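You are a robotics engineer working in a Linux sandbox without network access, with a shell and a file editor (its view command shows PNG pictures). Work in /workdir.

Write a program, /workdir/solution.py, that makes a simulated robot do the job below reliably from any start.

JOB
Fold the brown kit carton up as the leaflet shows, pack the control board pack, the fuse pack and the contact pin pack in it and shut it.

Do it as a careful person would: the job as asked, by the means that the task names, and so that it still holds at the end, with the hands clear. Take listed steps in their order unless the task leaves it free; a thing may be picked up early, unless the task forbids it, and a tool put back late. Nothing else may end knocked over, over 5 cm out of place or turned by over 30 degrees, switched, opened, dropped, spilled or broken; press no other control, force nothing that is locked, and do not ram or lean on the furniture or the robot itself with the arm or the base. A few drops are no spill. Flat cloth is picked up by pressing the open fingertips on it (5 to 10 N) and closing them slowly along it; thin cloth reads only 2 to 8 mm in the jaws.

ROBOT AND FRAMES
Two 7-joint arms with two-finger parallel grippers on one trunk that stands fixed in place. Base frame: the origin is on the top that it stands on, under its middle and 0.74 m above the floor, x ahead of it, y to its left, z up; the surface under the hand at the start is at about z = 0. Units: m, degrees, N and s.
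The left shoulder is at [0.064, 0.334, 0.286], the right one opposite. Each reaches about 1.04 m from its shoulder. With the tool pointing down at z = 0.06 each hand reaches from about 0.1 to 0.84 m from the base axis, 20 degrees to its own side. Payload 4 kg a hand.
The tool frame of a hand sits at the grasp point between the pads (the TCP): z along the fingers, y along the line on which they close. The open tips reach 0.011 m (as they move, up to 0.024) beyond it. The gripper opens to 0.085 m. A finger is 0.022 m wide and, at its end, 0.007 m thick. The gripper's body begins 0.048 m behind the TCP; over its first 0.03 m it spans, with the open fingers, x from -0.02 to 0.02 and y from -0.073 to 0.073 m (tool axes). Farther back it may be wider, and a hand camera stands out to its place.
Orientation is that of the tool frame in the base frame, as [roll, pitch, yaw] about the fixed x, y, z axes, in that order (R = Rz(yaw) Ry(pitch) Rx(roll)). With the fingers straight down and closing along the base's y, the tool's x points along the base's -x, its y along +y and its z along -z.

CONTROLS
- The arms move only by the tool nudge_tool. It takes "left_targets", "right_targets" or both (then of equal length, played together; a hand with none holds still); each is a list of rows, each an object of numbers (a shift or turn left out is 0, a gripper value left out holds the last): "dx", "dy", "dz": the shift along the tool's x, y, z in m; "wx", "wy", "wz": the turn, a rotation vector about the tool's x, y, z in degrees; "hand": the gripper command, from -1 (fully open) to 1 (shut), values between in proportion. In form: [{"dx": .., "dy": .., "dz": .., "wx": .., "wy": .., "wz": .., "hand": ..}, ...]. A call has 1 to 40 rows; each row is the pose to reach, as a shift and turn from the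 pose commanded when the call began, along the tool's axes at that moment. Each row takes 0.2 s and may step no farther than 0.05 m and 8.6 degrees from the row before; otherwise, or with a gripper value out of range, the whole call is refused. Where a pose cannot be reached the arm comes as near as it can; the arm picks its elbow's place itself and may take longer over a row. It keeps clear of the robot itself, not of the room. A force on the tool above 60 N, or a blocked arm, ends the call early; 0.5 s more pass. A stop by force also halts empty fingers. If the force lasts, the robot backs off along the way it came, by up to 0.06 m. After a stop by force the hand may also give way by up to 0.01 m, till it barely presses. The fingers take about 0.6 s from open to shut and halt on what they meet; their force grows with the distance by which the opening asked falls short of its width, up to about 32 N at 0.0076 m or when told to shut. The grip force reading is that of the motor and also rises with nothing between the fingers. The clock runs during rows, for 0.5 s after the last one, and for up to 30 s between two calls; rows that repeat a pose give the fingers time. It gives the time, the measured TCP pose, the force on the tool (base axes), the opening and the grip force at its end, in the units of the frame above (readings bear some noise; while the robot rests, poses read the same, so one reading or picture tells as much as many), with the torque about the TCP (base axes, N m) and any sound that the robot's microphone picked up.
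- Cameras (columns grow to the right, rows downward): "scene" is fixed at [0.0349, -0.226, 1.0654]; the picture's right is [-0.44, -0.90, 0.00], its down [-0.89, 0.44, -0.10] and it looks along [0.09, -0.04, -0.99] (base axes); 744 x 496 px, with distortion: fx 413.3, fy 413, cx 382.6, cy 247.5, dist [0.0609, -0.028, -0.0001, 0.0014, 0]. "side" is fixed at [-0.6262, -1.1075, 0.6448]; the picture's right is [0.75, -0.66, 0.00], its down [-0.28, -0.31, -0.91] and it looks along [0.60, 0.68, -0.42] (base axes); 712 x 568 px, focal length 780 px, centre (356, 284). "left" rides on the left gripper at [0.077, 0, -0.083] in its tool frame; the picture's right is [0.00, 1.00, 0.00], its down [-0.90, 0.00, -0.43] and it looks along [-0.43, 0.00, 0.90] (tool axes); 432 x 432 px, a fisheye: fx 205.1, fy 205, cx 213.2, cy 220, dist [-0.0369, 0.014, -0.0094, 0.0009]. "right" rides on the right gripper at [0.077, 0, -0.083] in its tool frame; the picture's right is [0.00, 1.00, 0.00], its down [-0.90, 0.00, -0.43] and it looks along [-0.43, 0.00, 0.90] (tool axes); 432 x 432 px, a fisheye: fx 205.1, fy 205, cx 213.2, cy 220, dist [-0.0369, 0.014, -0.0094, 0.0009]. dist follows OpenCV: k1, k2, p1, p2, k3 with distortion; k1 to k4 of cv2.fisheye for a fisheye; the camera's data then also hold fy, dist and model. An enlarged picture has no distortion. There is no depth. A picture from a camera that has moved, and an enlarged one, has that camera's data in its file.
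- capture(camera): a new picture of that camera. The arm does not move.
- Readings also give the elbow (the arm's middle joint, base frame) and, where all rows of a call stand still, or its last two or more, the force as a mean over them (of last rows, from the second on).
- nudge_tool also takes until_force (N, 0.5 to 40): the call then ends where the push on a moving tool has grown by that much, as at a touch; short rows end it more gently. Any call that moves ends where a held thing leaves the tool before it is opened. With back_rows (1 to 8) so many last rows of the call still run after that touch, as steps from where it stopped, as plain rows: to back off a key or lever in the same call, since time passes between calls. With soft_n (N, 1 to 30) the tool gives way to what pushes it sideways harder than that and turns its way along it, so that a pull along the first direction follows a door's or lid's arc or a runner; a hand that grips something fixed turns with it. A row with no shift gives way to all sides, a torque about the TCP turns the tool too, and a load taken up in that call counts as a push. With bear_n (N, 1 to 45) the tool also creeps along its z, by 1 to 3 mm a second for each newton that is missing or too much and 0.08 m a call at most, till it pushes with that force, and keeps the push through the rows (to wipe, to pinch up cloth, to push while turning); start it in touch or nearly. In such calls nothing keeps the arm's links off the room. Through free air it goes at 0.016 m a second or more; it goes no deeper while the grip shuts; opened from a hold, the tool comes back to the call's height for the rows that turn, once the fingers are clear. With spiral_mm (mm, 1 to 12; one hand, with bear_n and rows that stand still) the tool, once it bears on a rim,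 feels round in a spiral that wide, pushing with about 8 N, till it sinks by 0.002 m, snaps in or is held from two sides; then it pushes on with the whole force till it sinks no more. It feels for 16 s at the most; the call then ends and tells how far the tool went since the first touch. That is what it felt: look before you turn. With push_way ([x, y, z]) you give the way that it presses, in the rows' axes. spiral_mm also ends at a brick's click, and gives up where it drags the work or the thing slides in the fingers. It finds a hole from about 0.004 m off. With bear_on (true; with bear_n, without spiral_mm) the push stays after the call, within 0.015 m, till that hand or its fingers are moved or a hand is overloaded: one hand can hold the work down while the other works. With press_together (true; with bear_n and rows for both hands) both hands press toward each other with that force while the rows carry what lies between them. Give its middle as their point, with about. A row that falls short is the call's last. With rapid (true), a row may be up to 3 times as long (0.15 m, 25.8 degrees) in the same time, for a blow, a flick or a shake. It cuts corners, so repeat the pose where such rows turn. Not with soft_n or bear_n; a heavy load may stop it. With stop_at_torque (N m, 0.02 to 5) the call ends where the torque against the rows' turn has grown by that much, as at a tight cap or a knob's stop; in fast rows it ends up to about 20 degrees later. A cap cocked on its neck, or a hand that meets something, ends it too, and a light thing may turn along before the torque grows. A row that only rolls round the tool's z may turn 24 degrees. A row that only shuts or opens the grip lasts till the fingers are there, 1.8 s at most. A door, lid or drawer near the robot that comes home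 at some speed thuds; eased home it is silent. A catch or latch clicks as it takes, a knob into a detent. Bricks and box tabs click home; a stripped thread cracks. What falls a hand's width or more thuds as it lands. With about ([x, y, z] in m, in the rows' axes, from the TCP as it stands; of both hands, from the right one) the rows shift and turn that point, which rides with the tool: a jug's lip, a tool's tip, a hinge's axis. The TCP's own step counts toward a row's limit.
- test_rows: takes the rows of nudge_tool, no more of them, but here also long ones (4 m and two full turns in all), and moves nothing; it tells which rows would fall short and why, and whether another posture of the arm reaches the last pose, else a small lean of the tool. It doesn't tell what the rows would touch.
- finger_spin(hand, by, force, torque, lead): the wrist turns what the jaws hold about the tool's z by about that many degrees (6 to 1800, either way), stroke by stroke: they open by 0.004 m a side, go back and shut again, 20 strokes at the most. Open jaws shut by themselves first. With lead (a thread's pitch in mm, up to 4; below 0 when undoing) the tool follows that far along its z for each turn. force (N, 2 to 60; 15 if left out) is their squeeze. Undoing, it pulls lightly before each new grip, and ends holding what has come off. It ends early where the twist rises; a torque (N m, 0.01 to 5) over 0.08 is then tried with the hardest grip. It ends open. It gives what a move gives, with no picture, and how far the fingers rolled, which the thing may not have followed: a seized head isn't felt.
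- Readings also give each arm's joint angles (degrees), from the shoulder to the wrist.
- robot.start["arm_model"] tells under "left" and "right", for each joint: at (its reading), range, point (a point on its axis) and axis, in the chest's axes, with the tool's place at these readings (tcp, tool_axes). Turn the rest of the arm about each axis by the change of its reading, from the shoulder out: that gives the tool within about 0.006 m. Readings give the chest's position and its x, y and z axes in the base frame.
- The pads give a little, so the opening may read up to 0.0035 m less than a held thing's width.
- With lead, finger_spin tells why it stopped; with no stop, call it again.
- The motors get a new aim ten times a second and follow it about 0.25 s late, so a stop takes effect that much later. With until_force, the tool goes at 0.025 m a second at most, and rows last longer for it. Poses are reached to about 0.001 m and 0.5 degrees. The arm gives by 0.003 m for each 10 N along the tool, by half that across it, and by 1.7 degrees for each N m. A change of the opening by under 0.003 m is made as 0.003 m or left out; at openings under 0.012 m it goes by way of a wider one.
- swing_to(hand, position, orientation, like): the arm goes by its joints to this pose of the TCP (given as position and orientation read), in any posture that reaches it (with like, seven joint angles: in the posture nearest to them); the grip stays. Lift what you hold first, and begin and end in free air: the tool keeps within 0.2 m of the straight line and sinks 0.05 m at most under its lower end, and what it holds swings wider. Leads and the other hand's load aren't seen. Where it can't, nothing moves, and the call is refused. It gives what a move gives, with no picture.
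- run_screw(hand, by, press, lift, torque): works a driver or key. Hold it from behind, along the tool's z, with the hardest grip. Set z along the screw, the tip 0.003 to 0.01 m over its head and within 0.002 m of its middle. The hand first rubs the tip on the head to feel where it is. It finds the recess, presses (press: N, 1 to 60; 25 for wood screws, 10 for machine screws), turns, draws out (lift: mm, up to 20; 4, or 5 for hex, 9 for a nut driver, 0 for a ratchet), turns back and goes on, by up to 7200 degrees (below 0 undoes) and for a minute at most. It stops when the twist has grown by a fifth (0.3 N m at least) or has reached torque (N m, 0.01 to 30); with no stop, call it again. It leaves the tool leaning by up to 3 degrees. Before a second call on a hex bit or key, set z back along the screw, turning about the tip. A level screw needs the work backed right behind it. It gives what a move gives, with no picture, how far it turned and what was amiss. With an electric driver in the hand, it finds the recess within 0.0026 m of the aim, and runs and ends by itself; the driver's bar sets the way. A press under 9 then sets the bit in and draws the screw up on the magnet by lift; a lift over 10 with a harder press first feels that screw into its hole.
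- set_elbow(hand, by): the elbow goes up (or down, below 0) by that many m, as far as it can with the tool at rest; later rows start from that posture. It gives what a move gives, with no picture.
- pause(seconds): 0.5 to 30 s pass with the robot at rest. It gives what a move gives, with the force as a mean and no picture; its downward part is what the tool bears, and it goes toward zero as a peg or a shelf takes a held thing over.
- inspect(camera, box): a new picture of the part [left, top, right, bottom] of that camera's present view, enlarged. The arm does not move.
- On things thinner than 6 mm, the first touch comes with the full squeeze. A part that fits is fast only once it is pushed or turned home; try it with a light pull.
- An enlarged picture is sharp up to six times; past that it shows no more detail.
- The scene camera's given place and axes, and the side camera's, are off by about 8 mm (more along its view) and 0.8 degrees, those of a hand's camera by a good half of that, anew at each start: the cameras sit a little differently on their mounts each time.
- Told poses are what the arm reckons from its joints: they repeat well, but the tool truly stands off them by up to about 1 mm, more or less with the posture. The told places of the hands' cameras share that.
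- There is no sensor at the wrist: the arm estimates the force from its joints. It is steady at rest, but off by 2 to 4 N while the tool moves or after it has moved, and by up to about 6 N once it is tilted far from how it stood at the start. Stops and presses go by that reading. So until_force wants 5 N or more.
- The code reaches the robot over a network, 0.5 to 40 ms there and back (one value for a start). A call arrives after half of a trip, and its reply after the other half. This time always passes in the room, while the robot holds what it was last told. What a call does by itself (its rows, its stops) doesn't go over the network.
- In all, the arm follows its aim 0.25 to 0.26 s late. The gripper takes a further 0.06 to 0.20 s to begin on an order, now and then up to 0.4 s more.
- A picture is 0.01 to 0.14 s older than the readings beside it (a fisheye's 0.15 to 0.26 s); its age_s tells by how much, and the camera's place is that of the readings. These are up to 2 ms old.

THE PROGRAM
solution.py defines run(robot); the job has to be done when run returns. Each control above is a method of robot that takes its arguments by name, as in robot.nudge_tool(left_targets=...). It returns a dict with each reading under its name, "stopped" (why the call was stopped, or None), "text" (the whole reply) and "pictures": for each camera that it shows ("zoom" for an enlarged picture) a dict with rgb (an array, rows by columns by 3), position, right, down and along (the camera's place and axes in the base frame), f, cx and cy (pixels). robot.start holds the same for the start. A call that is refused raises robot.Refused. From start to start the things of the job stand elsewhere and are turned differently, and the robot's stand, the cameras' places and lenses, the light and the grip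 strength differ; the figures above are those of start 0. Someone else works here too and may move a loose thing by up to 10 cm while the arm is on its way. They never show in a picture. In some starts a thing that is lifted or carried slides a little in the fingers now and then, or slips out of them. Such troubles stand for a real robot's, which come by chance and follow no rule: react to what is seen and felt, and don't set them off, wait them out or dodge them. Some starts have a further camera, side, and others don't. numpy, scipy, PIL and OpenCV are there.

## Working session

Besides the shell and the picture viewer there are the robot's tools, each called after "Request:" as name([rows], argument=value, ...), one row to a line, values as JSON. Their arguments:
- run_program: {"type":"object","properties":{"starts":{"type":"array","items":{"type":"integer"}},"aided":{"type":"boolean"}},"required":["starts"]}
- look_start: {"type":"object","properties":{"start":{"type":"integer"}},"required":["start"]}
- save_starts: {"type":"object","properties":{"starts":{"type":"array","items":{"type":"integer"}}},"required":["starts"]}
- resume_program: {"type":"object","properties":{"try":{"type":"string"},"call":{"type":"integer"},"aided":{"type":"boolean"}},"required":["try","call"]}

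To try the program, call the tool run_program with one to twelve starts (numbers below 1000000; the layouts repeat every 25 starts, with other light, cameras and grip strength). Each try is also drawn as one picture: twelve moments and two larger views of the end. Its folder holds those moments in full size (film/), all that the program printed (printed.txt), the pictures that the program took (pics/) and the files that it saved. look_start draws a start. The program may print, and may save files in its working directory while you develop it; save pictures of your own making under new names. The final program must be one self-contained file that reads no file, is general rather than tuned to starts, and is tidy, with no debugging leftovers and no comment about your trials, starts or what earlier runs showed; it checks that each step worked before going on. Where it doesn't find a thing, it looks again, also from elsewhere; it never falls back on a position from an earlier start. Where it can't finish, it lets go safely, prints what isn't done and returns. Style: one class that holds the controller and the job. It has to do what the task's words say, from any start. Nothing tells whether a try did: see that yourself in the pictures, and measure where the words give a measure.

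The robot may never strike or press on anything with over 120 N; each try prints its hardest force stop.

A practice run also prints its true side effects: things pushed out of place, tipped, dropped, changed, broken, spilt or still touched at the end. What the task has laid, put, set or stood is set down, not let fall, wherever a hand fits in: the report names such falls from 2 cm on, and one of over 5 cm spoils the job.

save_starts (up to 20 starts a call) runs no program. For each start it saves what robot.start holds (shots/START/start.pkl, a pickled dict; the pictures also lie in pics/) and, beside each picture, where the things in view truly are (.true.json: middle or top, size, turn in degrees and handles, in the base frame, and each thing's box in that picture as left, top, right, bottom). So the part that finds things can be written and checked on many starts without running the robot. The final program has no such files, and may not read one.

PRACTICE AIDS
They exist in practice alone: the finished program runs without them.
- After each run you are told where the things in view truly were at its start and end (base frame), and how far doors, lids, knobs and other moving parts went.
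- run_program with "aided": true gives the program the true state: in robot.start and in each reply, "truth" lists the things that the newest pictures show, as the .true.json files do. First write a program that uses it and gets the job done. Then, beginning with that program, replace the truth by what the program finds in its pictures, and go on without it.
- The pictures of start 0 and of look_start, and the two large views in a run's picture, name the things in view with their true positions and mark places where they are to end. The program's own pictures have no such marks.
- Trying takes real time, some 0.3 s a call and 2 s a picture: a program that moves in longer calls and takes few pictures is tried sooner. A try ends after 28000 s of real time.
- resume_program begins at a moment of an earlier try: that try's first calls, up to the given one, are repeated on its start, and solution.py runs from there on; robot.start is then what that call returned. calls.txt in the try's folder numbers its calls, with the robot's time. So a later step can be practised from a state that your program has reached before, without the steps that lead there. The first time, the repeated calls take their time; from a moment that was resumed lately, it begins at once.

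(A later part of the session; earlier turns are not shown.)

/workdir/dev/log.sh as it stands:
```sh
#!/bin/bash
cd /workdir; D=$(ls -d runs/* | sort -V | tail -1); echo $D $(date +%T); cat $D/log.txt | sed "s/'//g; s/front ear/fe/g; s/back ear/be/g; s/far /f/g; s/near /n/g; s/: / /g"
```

```bash
cd /workdir; dev/log.sh
```

```text
runs/034_start5 10:22:32
#4 t334 TRUE [ 0.256  -0.0186] 2.9 {rim 4.9, inner 2.7, fside 77.2, ffe 84.2, fbe 84.0, nside 79.3, nfe 85.0, nbe 84.0}
  #5 t335 r tip [  0.2 -74.1  90.7] lag [-0.2 -0.3  0.7] F [-1.  1. -1.] w 0.0 
#6 stage right [0.0, -0.41, -0.91, -1.0, -0.0, -0.0] [  60.   23.   11.  128.   16.   48. -150.] pin (left, (0, 0.055)) [-0.35, -0.36, -0.86, 0.0, -1.0, 0.0] F [-0.9, 2.0, 26.5] 9s
  #7 t343 r tip [  -0.3 -195.8   15.7] lag [-0.4 -0.4 -0.3] F [0. 1. 1.] w 0.0 
  #8 t345 r tip [  -2.  -189.7    4.9] lag [ -1.9 -10.9   0.7] F [  2. -16.   5.] w 0.0 
  #9 t347 r tip [  -2.3 -181.3   25.6] lag [-2.1 -8.1  0.9] F [ -1. -11.   5.] w 0.0 
  #11 t352 r tip [  -0.8 -189.8    4.7] lag [-0.8 -8.2  0.6] F [  4. -12.   4.] w 0.0 
  #12 t354 r tip [  -0.6 -177.8   30.6] lag [-0.6 -6.1  1.1] F [ 3. -9.  3.] w 0.0 
      {front 1.3, rim 23.3, inner 17.9, fside 77.2, ffe 84.2, fbe 84.0, nside 79.3, nfe 85.0, nbe 84.0}
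  #14 t356 r tip [  -0.3 -148.5   37. ] lag [-0.3 -2.   1. ] F [ 1. -1.  3.] w 0.0 
      {rim 30.8, inner 58.9, fside 77.2, ffe 84.2, fbe 84.0, nside 79.3, nfe 85.0, nbe 84.0}
  #16 t358 r tip [  -0.1 -127.4   28.4] lag [-0.1 -1.5  1.7] F [ 0. -2.  5.] w 0.0 
      {rim 26.9, inner 98.7, fside 77.2, ffe 84.2, fbe 84.0, nside 79.3, nfe 85.0, nbe 84.0}
  #19 t366 r tip [  -0.  -171.8   84.9] lag [-0.1 -0.1  0.3] F [ 0.  2. -2.] w 0.0 
      {front 1.1, rim 13.8, inner 55.7, fside 77.2, ffe 84.2, fbe 84.0, nside 79.3, nfe 85.0, nbe 84.0}
#22 t366 TRUE [ 0.2548 -0.0174] 2.2 {front 1.1, rim 13.8, inner 55.7, fside 77.2, ffe 84.2, fbe 84.0, nside 79.3, nfe 85.0, nbe 84.0}
  #23 t371 l tip [-9.4 46.4 90.2] lag [-0.4 -0.9  0.3] F [-0. -1. -2.] w 0.0 
  #26 t378 l tip [-10.2  84.5  21. ] lag [-0.4  0.4 -0.4] F [ 0.  0. -1.] w 0.0 
  #27 t380 l tip [-9.1 84.1  6.7] lag [ 0.6  0.2 11.2] F [-0.  2. 31.] w 0.0 
#27 stage right [-0.0, -0.24, -0.97, 0.0, -1.0, 0.0] [ 53.  19.   6. 130.  12.  41. -55.] pin (left, (0, 0.09)) [-0.35, -0.35, -0.87, 0.0, -1.0, 0.0] F [-0.5, 1.8, 30.6] 17s
  #28 t381 r tip [  -0.6 -169.5   18.8] lag [-0.6 -0.2 -0.2] F [ 2.  2. -0.] w 0.0 
      {front 1.1, rim 13.8, inner 55.7, fside 77.2, ffe 84.2, fbe 84.0, nside 79.3, nfe 85.0, nbe 84.0}
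  #30 t385 r tip [  -0.4 -105.8   57.9] lag [-0.4 -0.1  0.1] F [-0.  0. -0.] w 0.0 
      {front 4.5, rim 21.2, inner 91.3, back 2.0, fside 77.2, ffe 84.2, fbe 83.9, nside 79.3, nfe 85.0, nbe 84.0}
  #32 t388 r tip [ -0.1 -51.9  50.3] lag [-0.1 -0.2  0.3] F [ 1.  1. -1.] w 0.0 
      {rim 12.4, inner 55.6, fside 77.2, ffe 84.1, fbe 83.9, nside 79.3, nfe 85.0, nbe 84.0}
  #34 t389 r tip [  0.  -46.9  32.7] lag [ 0.1 -0.5  0.4] F [-0.  2.  0.] w 0.0 
      {rim 12.4, inner 55.6, fside 77.2, ffe 84.1, fbe 83.9, nside 79.3, nfe 85.0, nbe 84.0}
  #36 t390 r tip [  0.  -54.8  17. ] lag [ 0.1 -0.3 -0.1] F [-0.  2.  1.] w 0.0 
      {rim 12.4, inner 55.6, fside 77.2, ffe 84.1, fbe 83.9, nside 79.3, nfe 85.0, nbe 84.0}
  #38 t392 r tip [ -0.  -61.4  13.7] lag [ 0.  -0.4 -0.1] F [-0.  1.  1.] w 0.0 
      {rim 12.4, inner 55.6, fside 77.2, ffe 84.1, fbe 83.9, nside 79.3, nfe 85.0, nbe 84.0}
  #40 t393 r tip [  0.1 -66.7  14.6] lag [ 0.1  0.3 -0.2] F [0. 1. 0.] w 0.0 
      {rim 12.4, inner 55.6, fside 77.2, ffe 84.1, fbe 83.9, nside 79.3, nfe 85.0, nbe 84.0}
  #42 t394 r tip [ -0.2 -67.6   8.7] lag [-0.2 -0.5 -0.1] F [ 0.  1. -0.] w 0.0 
      {rim 12.4, inner 55.6, fside 77.2, ffe 84.1, fbe 83.9, nside 79.3, nfe 85.0, nbe 84.0}
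  #44 t395 r tip [ -0.5 -67.5   4. ] lag [-0.5 -0.4  1.2] F [-0. -0.  4.] w 0.0 
      {rim 12.4, inner 55.6, fside 77.2, ffe 84.1, fbe 83.9, nside 79.3, nfe 85.0, nbe 84.0}
  #46 t396 r tip [  0.  -51.3  83.7] lag [-0.  -0.3  0.9] F [-0.  1. -1.] w 0.0 
      {rim 12.4, inner 55.6, fside 77.2, ffe 84.1, fbe 83.9, nside 79.3, nfe 84.9, nbe 84.0}
#49 t396 TRUE [ 0.255  -0.0174] 2.2 {rim 12.4, inner 55.6, fside 77.2, ffe 84.1, fbe 83.9, nside 79.3, nfe 84.9, nbe 84.0}
```

```bash
cd /workdir && ls dev && wc -l dev/*.py && cat dev/mk.sh dev/log.sh
```

```text
blank.png
common.py
e1.py
fake.py
foot_dev.py
kin.py
lib0.py
log.sh
mk.sh
p0_head.py
p1_motion.py
p3_job.py
s1.png
s2.png
sheet.py
t.py
why.py
zs.py
   25 dev/common.py
   10 dev/e1.py
   33 dev/fake.py
   95 dev/foot_dev.py
   17 dev/kin.py
   70 dev/lib0.py
  167 dev/p0_head.py
  346 dev/p1_motion.py
  210 dev/p3_job.py
   16 dev/sheet.py
   10 dev/t.py
   20 dev/why.py
   11 dev/zs.py
 1030 total
#!/bin/bash
cd /workdir; cat dev/p0_head.py dev/p1_motion.py $(ls dev/p2_vision.py 2>/dev/null) dev/p3_job.py dev/foot_dev.py dev/${1:-t.py} > solution.py; python3 -m py_compile solution.py
#!/bin/bash
cd /workdir; D=$(ls -d runs/* | sort -V | tail -1); echo $D $(date +%T); cat $D/log.txt | sed "s/'//g; s/front ear/fe/g; s/back ear/be/g; s/far /f/g; s/near /n/g; s/: / /g"
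```

```bash
cd /workdir && cat dev/p0_head.py dev/p1_motion.py
```

```text
"""Folds the kit carton up as its leaflet shows, packs the three packs in it and shuts it."""
import re
from collections import namedtuple
from itertools import product

import cv2
import numpy as np
from scipy.optimize import least_squares
from scipy.spatial import cKDTree
from scipy.spatial.transform import Rotation

HANDS = ("left", "right")
OTHER = {"left": "right", "right": "left"}
UP = np.array([0.0, 0.0, 1.0])
WIDE = 0.085                                    # full opening of a gripper
FINGER_WIDTH, FINGER_THICK = 0.022, 0.007
CARD = 0.003                                    # thickness of the card


def _both_halves(half):
    return half + [(-u, v) for u, v in reversed(half)]


def _blank():
    """The flat blank in mm; u runs across it, v from the front wall to the lid.

    For each panel: its parent, a point of its crease, the way from the crease outward, its outline.
    """
    def strip(parent, way, half):
        return parent, (0, half[0][1]), (0, way), _both_halves(half)

    panels = {
        "floor": (None, (0, 0), (0, 1), _both_halves([(91.5, -76.7), (91.5, 76.7)])),
        "front": strip("floor", -1, [(93, -76.7), (93, -124.7)]),
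        "rim": strip("front", -1, [(88.7, -124.7), (88.7, -131.2)]),
        "inner": strip("rim", -1, [(88.5, -131.2), (85.7, -176.2), (68, -176.2), (66, -179.5),
                                   (35, -179.5), (33, -176.2)]),
        "back": strip("floor", 1, [(91.5, 76.7), (91.5, 124.5)]),
        "lid": strip("back", 1, [(87.3, 124.5), (87.3, 267.6)]),
        "flap": strip("lid", 1, [(82, 267.6), (70.7, 307)]),
    }
    for sign, end in ((1, "far"), (-1, "near")):
        for name, parent, crease, way, outline in (
            ("side", "floor", (91.5, 0), (1, 0), [(91.5, -73.5), (139.5, -73.5), (139.5, 73.5), (91.5, 73.5)]),
            ("front ear", end + " side", (116, -73.3), (0, -1),
             [(94.6, -73.3), (137.5, -73.3), (137.5, -111.5), (127.5, -131.7), (94.6, -131.7)]),
            ("back ear", end + " side", (116, 73.3), (0, 1),
             [(94.6, 73.3), (137.5, 73.3), (137.5, 107.5), (127.5, 127.5), (94.6, 127.5)]),
            ("wing", "lid", (87, 210), (1, 0),
             [(87, 131), (95, 132.5), (103, 138), (112, 148), (120, 160), (127, 175), (127, 245.5), (87, 260)]),
        ):
            panels[f"{end} {name}"] = (parent, (sign * crease[0], crease[1]), (sign * way[0], way[1]),
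                                       [(sign * u, v) for u, v in outline])
    return panels


Panel = namedtuple("Panel", "parent crease way outline")
PANELS = {name: Panel(parent, np.array([*crease, 0.0]) / 1000, np.array([*way, 0.0]),
                      np.array([(u, v, 0.0) for u, v in outline]) / 1000)
          for name, (parent, crease, way, outline) in _blank().items()}

# Balls round a hand, in its tool frame: x, y, z, radius, and the share of the opening that adds to y.
HAND_BALLS = np.array(
    [(0, s * y, z, r, s * k) for s in (1, -1) for y, z, r, k in
     ((0.004, 0.010, 0.012, 0.5), (0.008, -0.012, 0.014, 0.5), (0.020, -0.036, 0.020, 0.4), (0.040, -0.062, 0.022, 0.15))]
    + [(0, 0, -0.075, 0.038, 0), (0, 0, -0.12, 0.042, 0), (0, 0, -0.17, 0.044, 0), (0, 0, -0.215, 0.044, 0),
       (0, 0, -0.26, 0.046, 0), (0.082, 0, -0.092, 0.022, 0), (-0.05, 0, -0.066, 0.02, 0), (-0.05, 0, -0.095, 0.02, 0),
       (0.055, 0.025, -0.16, 0.026, 0), (0.055, -0.025, -0.16, 0.026, 0)])
FINGER_BALLS = [0, 1, 4, 5]
ARM_BALLS = [(1, 3, k) for k in (0.3, 0.48, 0.66, 0.84, 1.0)] + [(3, 5, k) for k in (0.2, 0.4, 0.6, 0.8, 1.0)]
RADII = np.r_[HAND_BALLS[:, 3], [0.05] * len(ARM_BALLS)]

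Step = namedtuple("Step", "pose width")                  # a tool pose and the opening that goes with it
Stroke = namedtuple("Stroke", "steps pace hold", defaults=[0])   # steps played in one go, then a rest in s
Move = namedtuple("Move", "hand steps cost tag")         # one way to do a stroke
Plan = namedtuple("Plan", "move joints balls cost")      # that way, with the arm's postures along it


class Stuck(Exception):
    """A step of the job cannot be done."""


def unit(v):
    v = np.asarray(v, float)
    return v / np.linalg.norm(v, axis=-1, keepdims=True)


def turn(axis, degrees):
    return Rotation.from_rotvec(unit(axis) * np.radians(degrees)).as_matrix()


def frame(axes, origin):
    pose = np.eye(4)
    pose[:3, :3], pose[:3, 3] = axes, origin
    return pose


def apply(pose, points):
    return np.asarray(points, float) @ pose[:3, :3].T + pose[:3, 3]


def moved(step, shift):
    return Step(frame(step.pose[:3, :3], step.pose[:3, 3] + shift), step.width)


def tool_axes(closing, lean=(0, 0, 0)):
    """Fingers down and closing along `closing`; then the wrist leans along `lean`, by its length in degrees."""
    y = unit(closing)
    axes = np.column_stack([np.cross(y, -UP), y, -UP])
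    size = np.linalg.norm(lean)
    return turn(np.cross(UP, lean), size) @ axes if size > 1e-9 else axes


def tip_length(width):
    """How far the fingertips reach beyond the TCP at this opening."""
    return 0.024 - 0.057 * (1 - np.sqrt(1 - (width / 0.114 - 0.087) ** 2))


def tip_at(point, axes, width=0.0):
    return Step(frame(axes, np.asarray(point) - tip_length(width) * axes[:, 2]), width)


def tip_of(step):
    return apply(step.pose, (0, 0, tip_length(step.width)))


def tip_corner(axes, toward):
    """From the middle of the shut fingertips to their edge or corner that reaches farthest that way."""
    share = np.clip(unit(toward) @ axes[:, :2] / 0.05, -1, 1)
    return axes[:, :2] @ (share * (FINGER_WIDTH / 2, FINGER_THICK))


def steps_between(a, b, length, degrees=7.0):
    """Even steps from a to b (without a), with the fingertips on a straight line."""
    spin = Rotation.from_matrix(a.pose[:3, :3].T @ b.pose[:3, :3]).as_rotvec()
    start, end = tip_of(a), tip_of(b)
    count = int(max(np.linalg.norm(end - start) / length, np.degrees(np.linalg.norm(spin)) / degrees) - 1e-6) + 1
    return [tip_at(start + k * (end - start), a.pose[:3, :3] @ Rotation.from_rotvec(k * spin).as_matrix(),
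                   a.width + k * (b.width - a.width)) for k in np.arange(1, count + 1) / count]


def panel_pose(name, angles):
    """Takes a panel's points in the flat blank to where they are with the creases at these angles."""
    panel = PANELS[name]
    if panel.parent is None:
        return np.eye(4)
    fold = turn(np.cross(panel.way, UP), angles.get(name, 0.0))
    return panel_pose(panel.parent, angles) @ frame(fold, panel.crease - fold @ panel.crease)


def fill(outline, pitch):
    """Points about `pitch` apart over a flat convex outline."""
    middle = np.mean(outline, axis=0)
    points = [middle[None]]
    rings = int(np.linalg.norm(outline - middle, axis=1).max() / pitch) + 1
    for k in np.arange(1, rings + 1) / rings:
        ring = middle + k * (outline - middle)
        for a, b in zip(ring, np.roll(ring, 1, axis=0)):
            points.append(np.linspace(a, b, int(np.linalg.norm(b - a) / pitch) + 1, endpoint=False))
    return np.concatenate(points)


def settled(angle):
    """Where a crease comes to rest after it was folded this far and held there."""
    return max(0.0, 0.65 * (angle - 12))


class CartonPacker:
    def __init__(self, robot):
        self.robot = robot
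        self.state = robot.start
        self.sounds = []
        self.aim = {hand: self.measured(hand) for hand in HANDS}
        self.arms = {hand: self.read_arm(hand) for hand in HANDS}
        self.mounts = self.mount_balls()
        self.random = np.random.default_rng(0)
        self.pinning = None          # (hand, spot on the blank) while a hand pins the carton down
        self.carrying = None         # the pack that a hand holds
        self.carton = np.eye(4)      # from the blank's (u, v, up) to the base frame
        self.angles = {}             # crease angles in degrees; 0 where left out
        self.room = []               # points on the things that stand around
        self.packs = {}
        self.update_obstacles()

    # ------------------------------------------------------------------ readings and plain moves

    def note(self, reply):
        self.state = reply
        self.sounds += [line for line in reply["text"].splitlines() if "click" in line]
        return reply

    def measured(self, hand):
        axes = Rotation.from_euler("xyz", self.state[hand + "_orientation"], degrees=True).as_matrix()
        return Step(frame(axes, self.state[hand + "_position"]), min(WIDE, self.state[hand + "_grip_width"]))

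    def joints(self, hand):
        return np.radians(self.state[hand + "_joint angles"])

    def lag(self, hand):
        """How far the tool stands off its aim, which tells what pushes on it."""
        return self.measured(hand).pose[:3, 3] - self.aim[hand].pose[:3, 3]

    def play(self, paths, pace=0.02, **options):
        """Moves the hands through their steps, `pace` m a row at most. Tells whether all were reached."""
        rows = {}
        for hand, steps in paths.items():
            rows[hand] = [row for a, b in zip([self.aim[hand], *steps], steps) for row in steps_between(a, b, pace)]
        first, count = 0, max(map(len, rows.values()))
        while first < count:
            batch = {hand: [steps[min(k, len(steps) - 1)] for k in range(first, min(count, first + 40))]
                     for hand, steps in rows.items()}
            targets = {hand + "_targets": [self.row(hand, step) for step in steps] for hand, steps in batch.items()}
            reply = self.note(self.robot.nudge_tool(**targets, **options))
            short = bool(reply["stopped"]) or "out of reach" in reply["text"]
            for hand, steps in batch.items():
                self.aim[hand] = Step(self.measured(hand).pose, steps[-1].width) if short else steps[-1]
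            card_slid = re.search(r"stopped in row (\d+).*held thing left", reply["text"])
            if card_slid and not self.carrying:
                done = first + int(card_slid[1])
                for hand, steps in rows.items():
                    self.aim[hand] = Step(self.aim[hand].pose, steps[min(done, len(steps)) - 1].width)
                return done >= count or self.play({hand: steps[min(done, len(steps) - 1):] for hand, steps in rows.items()}, pace, **options)
            if short:
                return False
            first += 40
        return True

    def row(self, hand, step):
        change = np.linalg.inv(self.aim[hand].pose) @ step.pose
        spin = Rotation.from_matrix(change[:3, :3]).as_rotvec(degrees=True)
        values = (*change[:3, 3], *spin, np.clip(1 - 2 * step.width / WIDE, -1, 1))
        return dict(zip(("dx", "dy", "dz", "wx", "wy", "wz", "hand"), map(float, values)))

    def grip(self, hand, width):
        step = Step(self.aim[hand].pose, width)
        self.note(self.robot.nudge_tool(**{hand + "_targets": [self.row(hand, step)]}))
        self.aim[hand] = step

    def swing(self, hand, joints):
        pose = self.forward(hand, joints)[0]
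        try:
            reply = self.note(self.robot.swing_to(
                hand=hand, position=pose[:3, 3].tolist(), like=np.degrees(joints).tolist(),
                orientation=Rotation.from_matrix(pose[:3, :3]).as_euler("xyz", degrees=True).tolist()))
        except self.robot.Refused:
            return False
        self.aim[hand] = Step(self.measured(hand).pose if reply["stopped"] else pose, self.aim[hand].width)
        return not reply["stopped"]

    # ------------------------------------------------------------------ kinematics

    def read_arm(self, hand):
        model, chest = self.robot.start["arm_model"][hand], np.array(self.robot.start["chest position"])
        axes = unit(model["axis"])
        cross = np.array([np.cross(axis, -np.eye(3)) for axis in axes])
        low, high = np.radians(model["range"]).T
        return dict(at=np.radians(model["at"]), low=low, high=high, axes=axes, cross=cross, cross2=cross @ cross,
                    points=np.array(model["point"]) + chest,
                    tool=frame(np.array(model["tool_axes"]).T, np.array(model["tcp"]) + chest))

    def forward(self, hand, joints):
        """The tool's pose, and a point and the axis of each joint, for any array of postures."""
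        arm = self.arms[hand]
        change = (joints - arm["at"])[..., None, None]
        turns = np.eye(3) + np.sin(change) * arm["cross"] + (1 - np.cos(change)) * arm["cross2"]
        shape = joints.shape[:-1]
        axes, shift = np.broadcast_to(np.eye(3), shape + (3, 3)), np.zeros(shape + (3,))
        points, ways = [], []
        for k in range(7):
            points.append(axes @ arm["points"][k] + shift)
            ways.append(axes @ arm["axes"][k])
            axes = axes @ turns[..., k, :, :]
            shift = points[-1] - axes @ arm["points"][k]
        pose = np.zeros(shape + (4, 4))
        pose[..., :3, :] = axes @ arm["tool"][:3]
        pose[..., :3, 3] += shift
        pose[..., 3, 3] = 1
        return pose, np.stack(points, -2), np.stack(ways, -2)

    def inverse(self, hand, joints, goals, rounds):
        """Damped least squares from these postures to these poses: the postures, and what each still misses."""
        arm = self.arms[hand]
        for k in range(rounds + 1):
            pose, points, ways = self.forward(hand, joints)
            spin = Rotation.from_matrix(goals[:, :3, :3] @ pose[:, :3, :3].transpose(0, 2, 1)).as_rotvec()
            miss = np.concatenate([goals[:, :3, 3] - pose[:, :3, 3], 0.3 * spin], axis=1)
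            if k == rounds:
                return joints, np.linalg.norm(miss, axis=1)
            effect = np.concatenate([np.cross(ways, pose[:, None, :3, 3] - points), 0.3 * ways], axis=2)
            change = (effect @ np.linalg.solve(effect.transpose(0, 2, 1) @ effect + 1e-4 * np.eye(6), miss[..., None]))[..., 0]
            change *= np.minimum(1, 0.5 / (np.abs(change).max(axis=1, keepdims=True) + 1e-9))
            joints = np.clip(joints + change, arm["low"], arm["high"])

    def first_guesses(self, hand, poses):
        """For each pose a few elbow-up postures to start the search from."""
        arm = self.arms[hand]
        wrist = poses[:, :3, 3] - 0.31 * poses[:, :3, 2] - arm["points"][0]
        bearing = np.arctan2(wrist[:, 1], wrist[:, 0]) * arm["axes"][0, 2]
        guesses = np.radians([(swivel, 30, swivel, 110, 0, 40, roll) for swivel in (-45, -20, 0, 20, 45) for roll in (-90, 90)])
        guesses = np.repeat(guesses[None], len(poses), axis=0)
        guesses[..., 0] += bearing[:, None]
        return np.clip(guesses, arm["low"], arm["high"])

    # ------------------------------------------------------------------ clearance

    def mount_balls(self):
        """The robot's fixed parts as balls (x, y, z, radius): the camera mast and the feet of the arms."""
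        mast = [(0, 0, 0.02, 0.05), (0, 0, 0.045, 0.048), (-0.17, 0, 0.8, 0.11)]
        mast += [(x, 0, 0.095, 0.027) for x in (-0.07, -0.04, 0, 0.025, 0.047)]
        mast += [(-0.26 * (z - 0.1), 0, z, 0.024) for z in np.arange(0.12, 0.75, 0.035)]
        feet = [(*self.arms[hand]["points"][0, :2], z, 0.066) for hand in HANDS for z in np.arange(0.02, 0.31, 0.04)]
        return np.array(mast + feet)

    def carton_points(self, angles=None, pose=None):
        angles, pose = self.angles if angles is None else angles, self.carton if pose is None else pose
        return np.concatenate([apply(pose @ panel_pose(name, angles), fill(panel.outline, 0.014))
                               for name, panel in PANELS.items()])

    def update_obstacles(self):
        far_away = np.array([[9.0, 9.0, 9.0]])
        self.fixed = cKDTree(np.concatenate([far_away, *self.room, *(self.pack_points(name) for name in self.packs)]))
        card = self.carton_points()
        self.card = cKDTree(np.concatenate([far_away, card[card[:, 2] > 0.006]]))

    def balls(self, hand, joints, width):
        """Middles of the balls that enclose the arm, for any array of postures."""
        pose, points, _ = self.forward(hand, joints)
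        width = np.broadcast_to(width, joints.shape[:-1])[..., None]
        local = np.broadcast_to(HAND_BALLS[:, :3], joints.shape[:-1] + (len(HAND_BALLS), 3)).copy()
        local[..., 1] += width * HAND_BALLS[:, 4]
        local[..., FINGER_BALLS, 2] += tip_length(width) - 0.024
        on_hand = local @ np.swapaxes(pose[..., :3, :3], -1, -2) + pose[..., None, :3, 3]
        on_arm = np.stack([(1 - k) * points[..., a, :] + k * points[..., b, :] for a, b, k in ARM_BALLS], -2)
        return np.concatenate([on_hand, on_arm], -2)

    def balls_now(self, hand):
        return self.balls(hand, self.joints(hand), self.aim[hand].width)

    def clearance(self, balls, slack=None):
        """Least gap to the room, the carton and the robot's fixed parts.

        With a slack the fingers may touch the table; with one above zero also the carton,
        which the rest of the hand may then come so much nearer to.
        """
        flat = balls.reshape(-1, 3)
        shape = balls.shape[:-1]
        card = self.card.query(flat, distance_upper_bound=0.12)[0].reshape(shape) - RADII
        table = balls[..., 2] - RADII
        if slack is not None:
            table[..., FINGER_BALLS] = 1
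        if slack:
            card[..., FINGER_BALLS] = 1
        card = np.minimum(card, table) + (slack or 0)
        fixed = self.fixed.query(flat, distance_upper_bound=0.12)[0].reshape(shape) - RADII
        square = (flat ** 2).sum(1)[:, None] + (self.mounts[:, :3] ** 2).sum(1) - 2 * flat @ self.mounts[:, :3].T
        mounts = (np.sqrt(np.abs(square)) - self.mounts[:, 3]).min(1).reshape(shape) - RADII
        mounts[..., len(HAND_BALLS)] = 1
        return np.minimum(np.minimum(card, fixed), mounts).min(-1)

    @staticmethod
    def gap(balls, others):
        """Least gap between arms; `others` is one posture's balls."""
        square = (balls ** 2).sum(-1)[..., None] + (others ** 2).sum(-1) - 2 * balls @ others.T
        return (np.sqrt(np.abs(square)) - RADII[:, None] - RADII).min((-1, -2))

    # ------------------------------------------------------------------ planning

    def plans(self, moves, slack=0.012, samples=12):
        """Those of the moves that an arm can follow, with a posture for each, the best first."""
        found = []
        for hand in HANDS:
            own = [move for move in moves if move.hand == hand]
            if not own:
                continue
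            arm, count = self.arms[hand], min(samples, max(len(move.steps) for move in own))
            picks = [[move.steps[int(round(k))] for k in np.linspace(0, len(move.steps) - 1, count)] for move in own]
            poses = np.array([[step.pose for step in steps] for steps in picks])
            widths = np.array([[step.width for step in steps] for steps in picks])
            guesses = self.first_guesses(hand, poses[:, 0])
            which = np.repeat(np.arange(len(own)), guesses.shape[1])
            track = guesses.reshape(-1, 1, 7)
            for k in range(count):
                joints, miss = self.inverse(hand, track[:, -1], poses[which, k], 5 if k else 18)
                room = np.minimum(joints - arm["low"], arm["high"] - joints).min(1)
                good = (miss < 0.002) & (room > np.radians(3))
                track, which = np.concatenate([track, joints[:, None]], axis=1)[good], which[good]
                if not len(which):
                    break
            if not len(which):
                continue
            track = track[:, 1:]
            balls = self.balls(hand, track, widths[which])
            free = self.clearance(balls, slack).min(1)
            room = np.degrees(np.minimum(track - arm["low"], arm["high"] - track).min((1, 2)))
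            cost = (np.array([own[k].cost for k in which]) + 2 * np.clip(1 - room / 15, 0, 1) ** 2
                    + 3 * np.clip(1 - free / 0.03, 0, 1) ** 2 + 0.15 * np.abs(np.diff(track, axis=1)).max(2).sum(1)
                    + 0.1 * np.abs(track[:, 0] - self.joints(hand)).max(1)
                    + 0.3 * np.abs(track[:, :, 2]).max(1) ** 2 + 0.2 * np.abs(track[:, :, 4]).max(1) ** 2)
            kept = {}
            for k in np.argsort(cost):
                alike = kept.setdefault(which[k], [])
                if free[k] > 0.003 and len(alike) < 3 and all(np.abs(track[k, 0] - other).max() > 0.3 for other in alike):
                    alike.append(track[k, 0])
                    found.append(Plan(own[which[k]], track[k], balls[k], cost[k]))
        return sorted(found, key=lambda plan: plan.cost)

    def best_beside(self, plans, hand, others, limit=np.inf):
        """The best of this hand's plans while the other arm takes these postures: (cost, plan)."""
        plans, best = [plan for plan in plans if plan.move.hand == hand], (limit, None)
        for first in range(0, len(plans), 60):
            batch = plans[first:first + 60]
            if batch[0].cost >= best[0]:
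                break
            balls = np.array([plan.balls for plan in batch])
            gap = np.min([self.gap(balls, one).min(1) for one in others], axis=0)
            costs = np.where(gap > 0.012, 3 * np.clip(1 - gap / 0.05, 0, 1) ** 2, np.inf) + [plan.cost for plan in batch]
            if costs.min() < best[0]:
                best = (costs.min(), batch[int(costs.argmin())])
        return best

    def best_pair(self, firsts, seconds):
        """The best two plans that the two arms can carry out side by side: (cost, first, second)."""
        best = (np.inf, None, None)
        for hand in HANDS:
            for first in [plan for plan in firsts if plan.move.hand == hand][:24]:
                cost, second = self.best_beside(seconds, OTHER[hand], first.balls, best[0] - first.cost)
                if second:
                    best = (cost + first.cost, first, second)
        return best

    def route(self, hand, goal, width):
        """Postures to swing through to the goal, clear of everything; None if there are none."""
        arm, start, others = self.arms[hand], self.joints(hand), self.balls_now(OTHER[hand])

        def free(joints):
            balls = self.balls(hand, joints, width)
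            return np.minimum(self.clearance(balls), self.gap(balls, others) - 0.01)

        along = np.linspace(0, 1, 17)[:, None]
        at_start, at_goal = free(np.array([start, goal])) - 0.004

        def clear(a, b):
            joints = a[..., None, :] + along * (b - a)[..., None, :]
            need = np.minimum(0.025, np.minimum(at_start + 0.04 * np.abs(joints - start).max(-1),
                                                at_goal + 0.04 * np.abs(joints - goal).max(-1)))
            return (free(joints) > need).all(-1)

        if clear(start, goal):
            return [goal]
        for spread in (0.15, 0.3, 0.5, 0.7):
            share = self.random.uniform(0, 1, (150, 1))
            vias = start + share * (goal - start) + spread * (self.random.normal(size=(150, 7)) - (0, 0.8, 0, 0.3, 0, 0, 0))
            vias = np.clip(vias, arm["low"] + 0.1, arm["high"] - 0.1)
            vias = vias[free(vias) > 0.03]
            if not len(vias):
                continue
            early, late = vias[clear(start, vias)], vias[clear(vias, goal)]
            pairs = sorted(product(early, late), key=lambda pair: np.linalg.norm(
                np.diff([start, *pair, goal], axis=0), axis=1).sum() + 0.3 * (pair[0] != pair[1]).any())
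            for a, b in pairs[:40]:
                if (a == b).all():
                    return [a, goal]
                if clear(a, b):
                    return [a, b, goal]
        return None

    def travel(self, hand, goal, width=None):
        """Brings the arm to a posture through free air. Tells whether it got there."""
        width = self.aim[hand].width if width is None else width
        for _ in range(4):
            if np.abs(goal - self.joints(hand)).max() < 0.02:
                break
            route = self.route(hand, goal, max(width, self.aim[hand].width) if width else 0.0)
            if route is None:
                return False
            if not width and self.aim[hand].width:
                self.grip(hand, 0.0)
            if all(self.swing_in_parts(hand, joints) for joints in route):
                break
        else:
            return False
        if abs(width - self.aim[hand].width) > 1e-4:
            self.grip(hand, width)
        return True

    def swing_in_parts(self, hand, goal, depth=2):
        if self.swing(hand, goal):
            return True
        return (depth > 0 and not self.state["stopped"]
                and self.swing_in_parts(hand, (self.joints(hand) + goal) / 2, depth - 1)
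                and self.swing_in_parts(hand, goal, depth - 1))

    def park(self, hand):
        """Takes the arm up and out to its own side."""
        for bearing in (-15, -45, 10):
            if self.travel(hand, np.r_[np.radians([bearing, 5, 0, 85, 0, 90]), self.joints(hand)[6]]):
                return True
        return False

    def take_up(self, *plans):
        """Brings each plan's arm to its first posture, moving an arm that is in the way aside."""
        def arrive(plan):
            return self.travel(plan.move.hand, plan.joints[0], plan.move.steps[0].width)

        if all(arrive(plan) for plan in plans) or all(arrive(plan) for plan in plans[::-1]):
            return
        for plan in plans:
            other = OTHER[plan.move.hand]
            if (not self.pinning or self.pinning[0] != other) and self.park(other):
                if arrive(plan) and all(arrive(rest) for rest in plans):
                    return
        raise Stuck("an arm finds no free way to its work")
```

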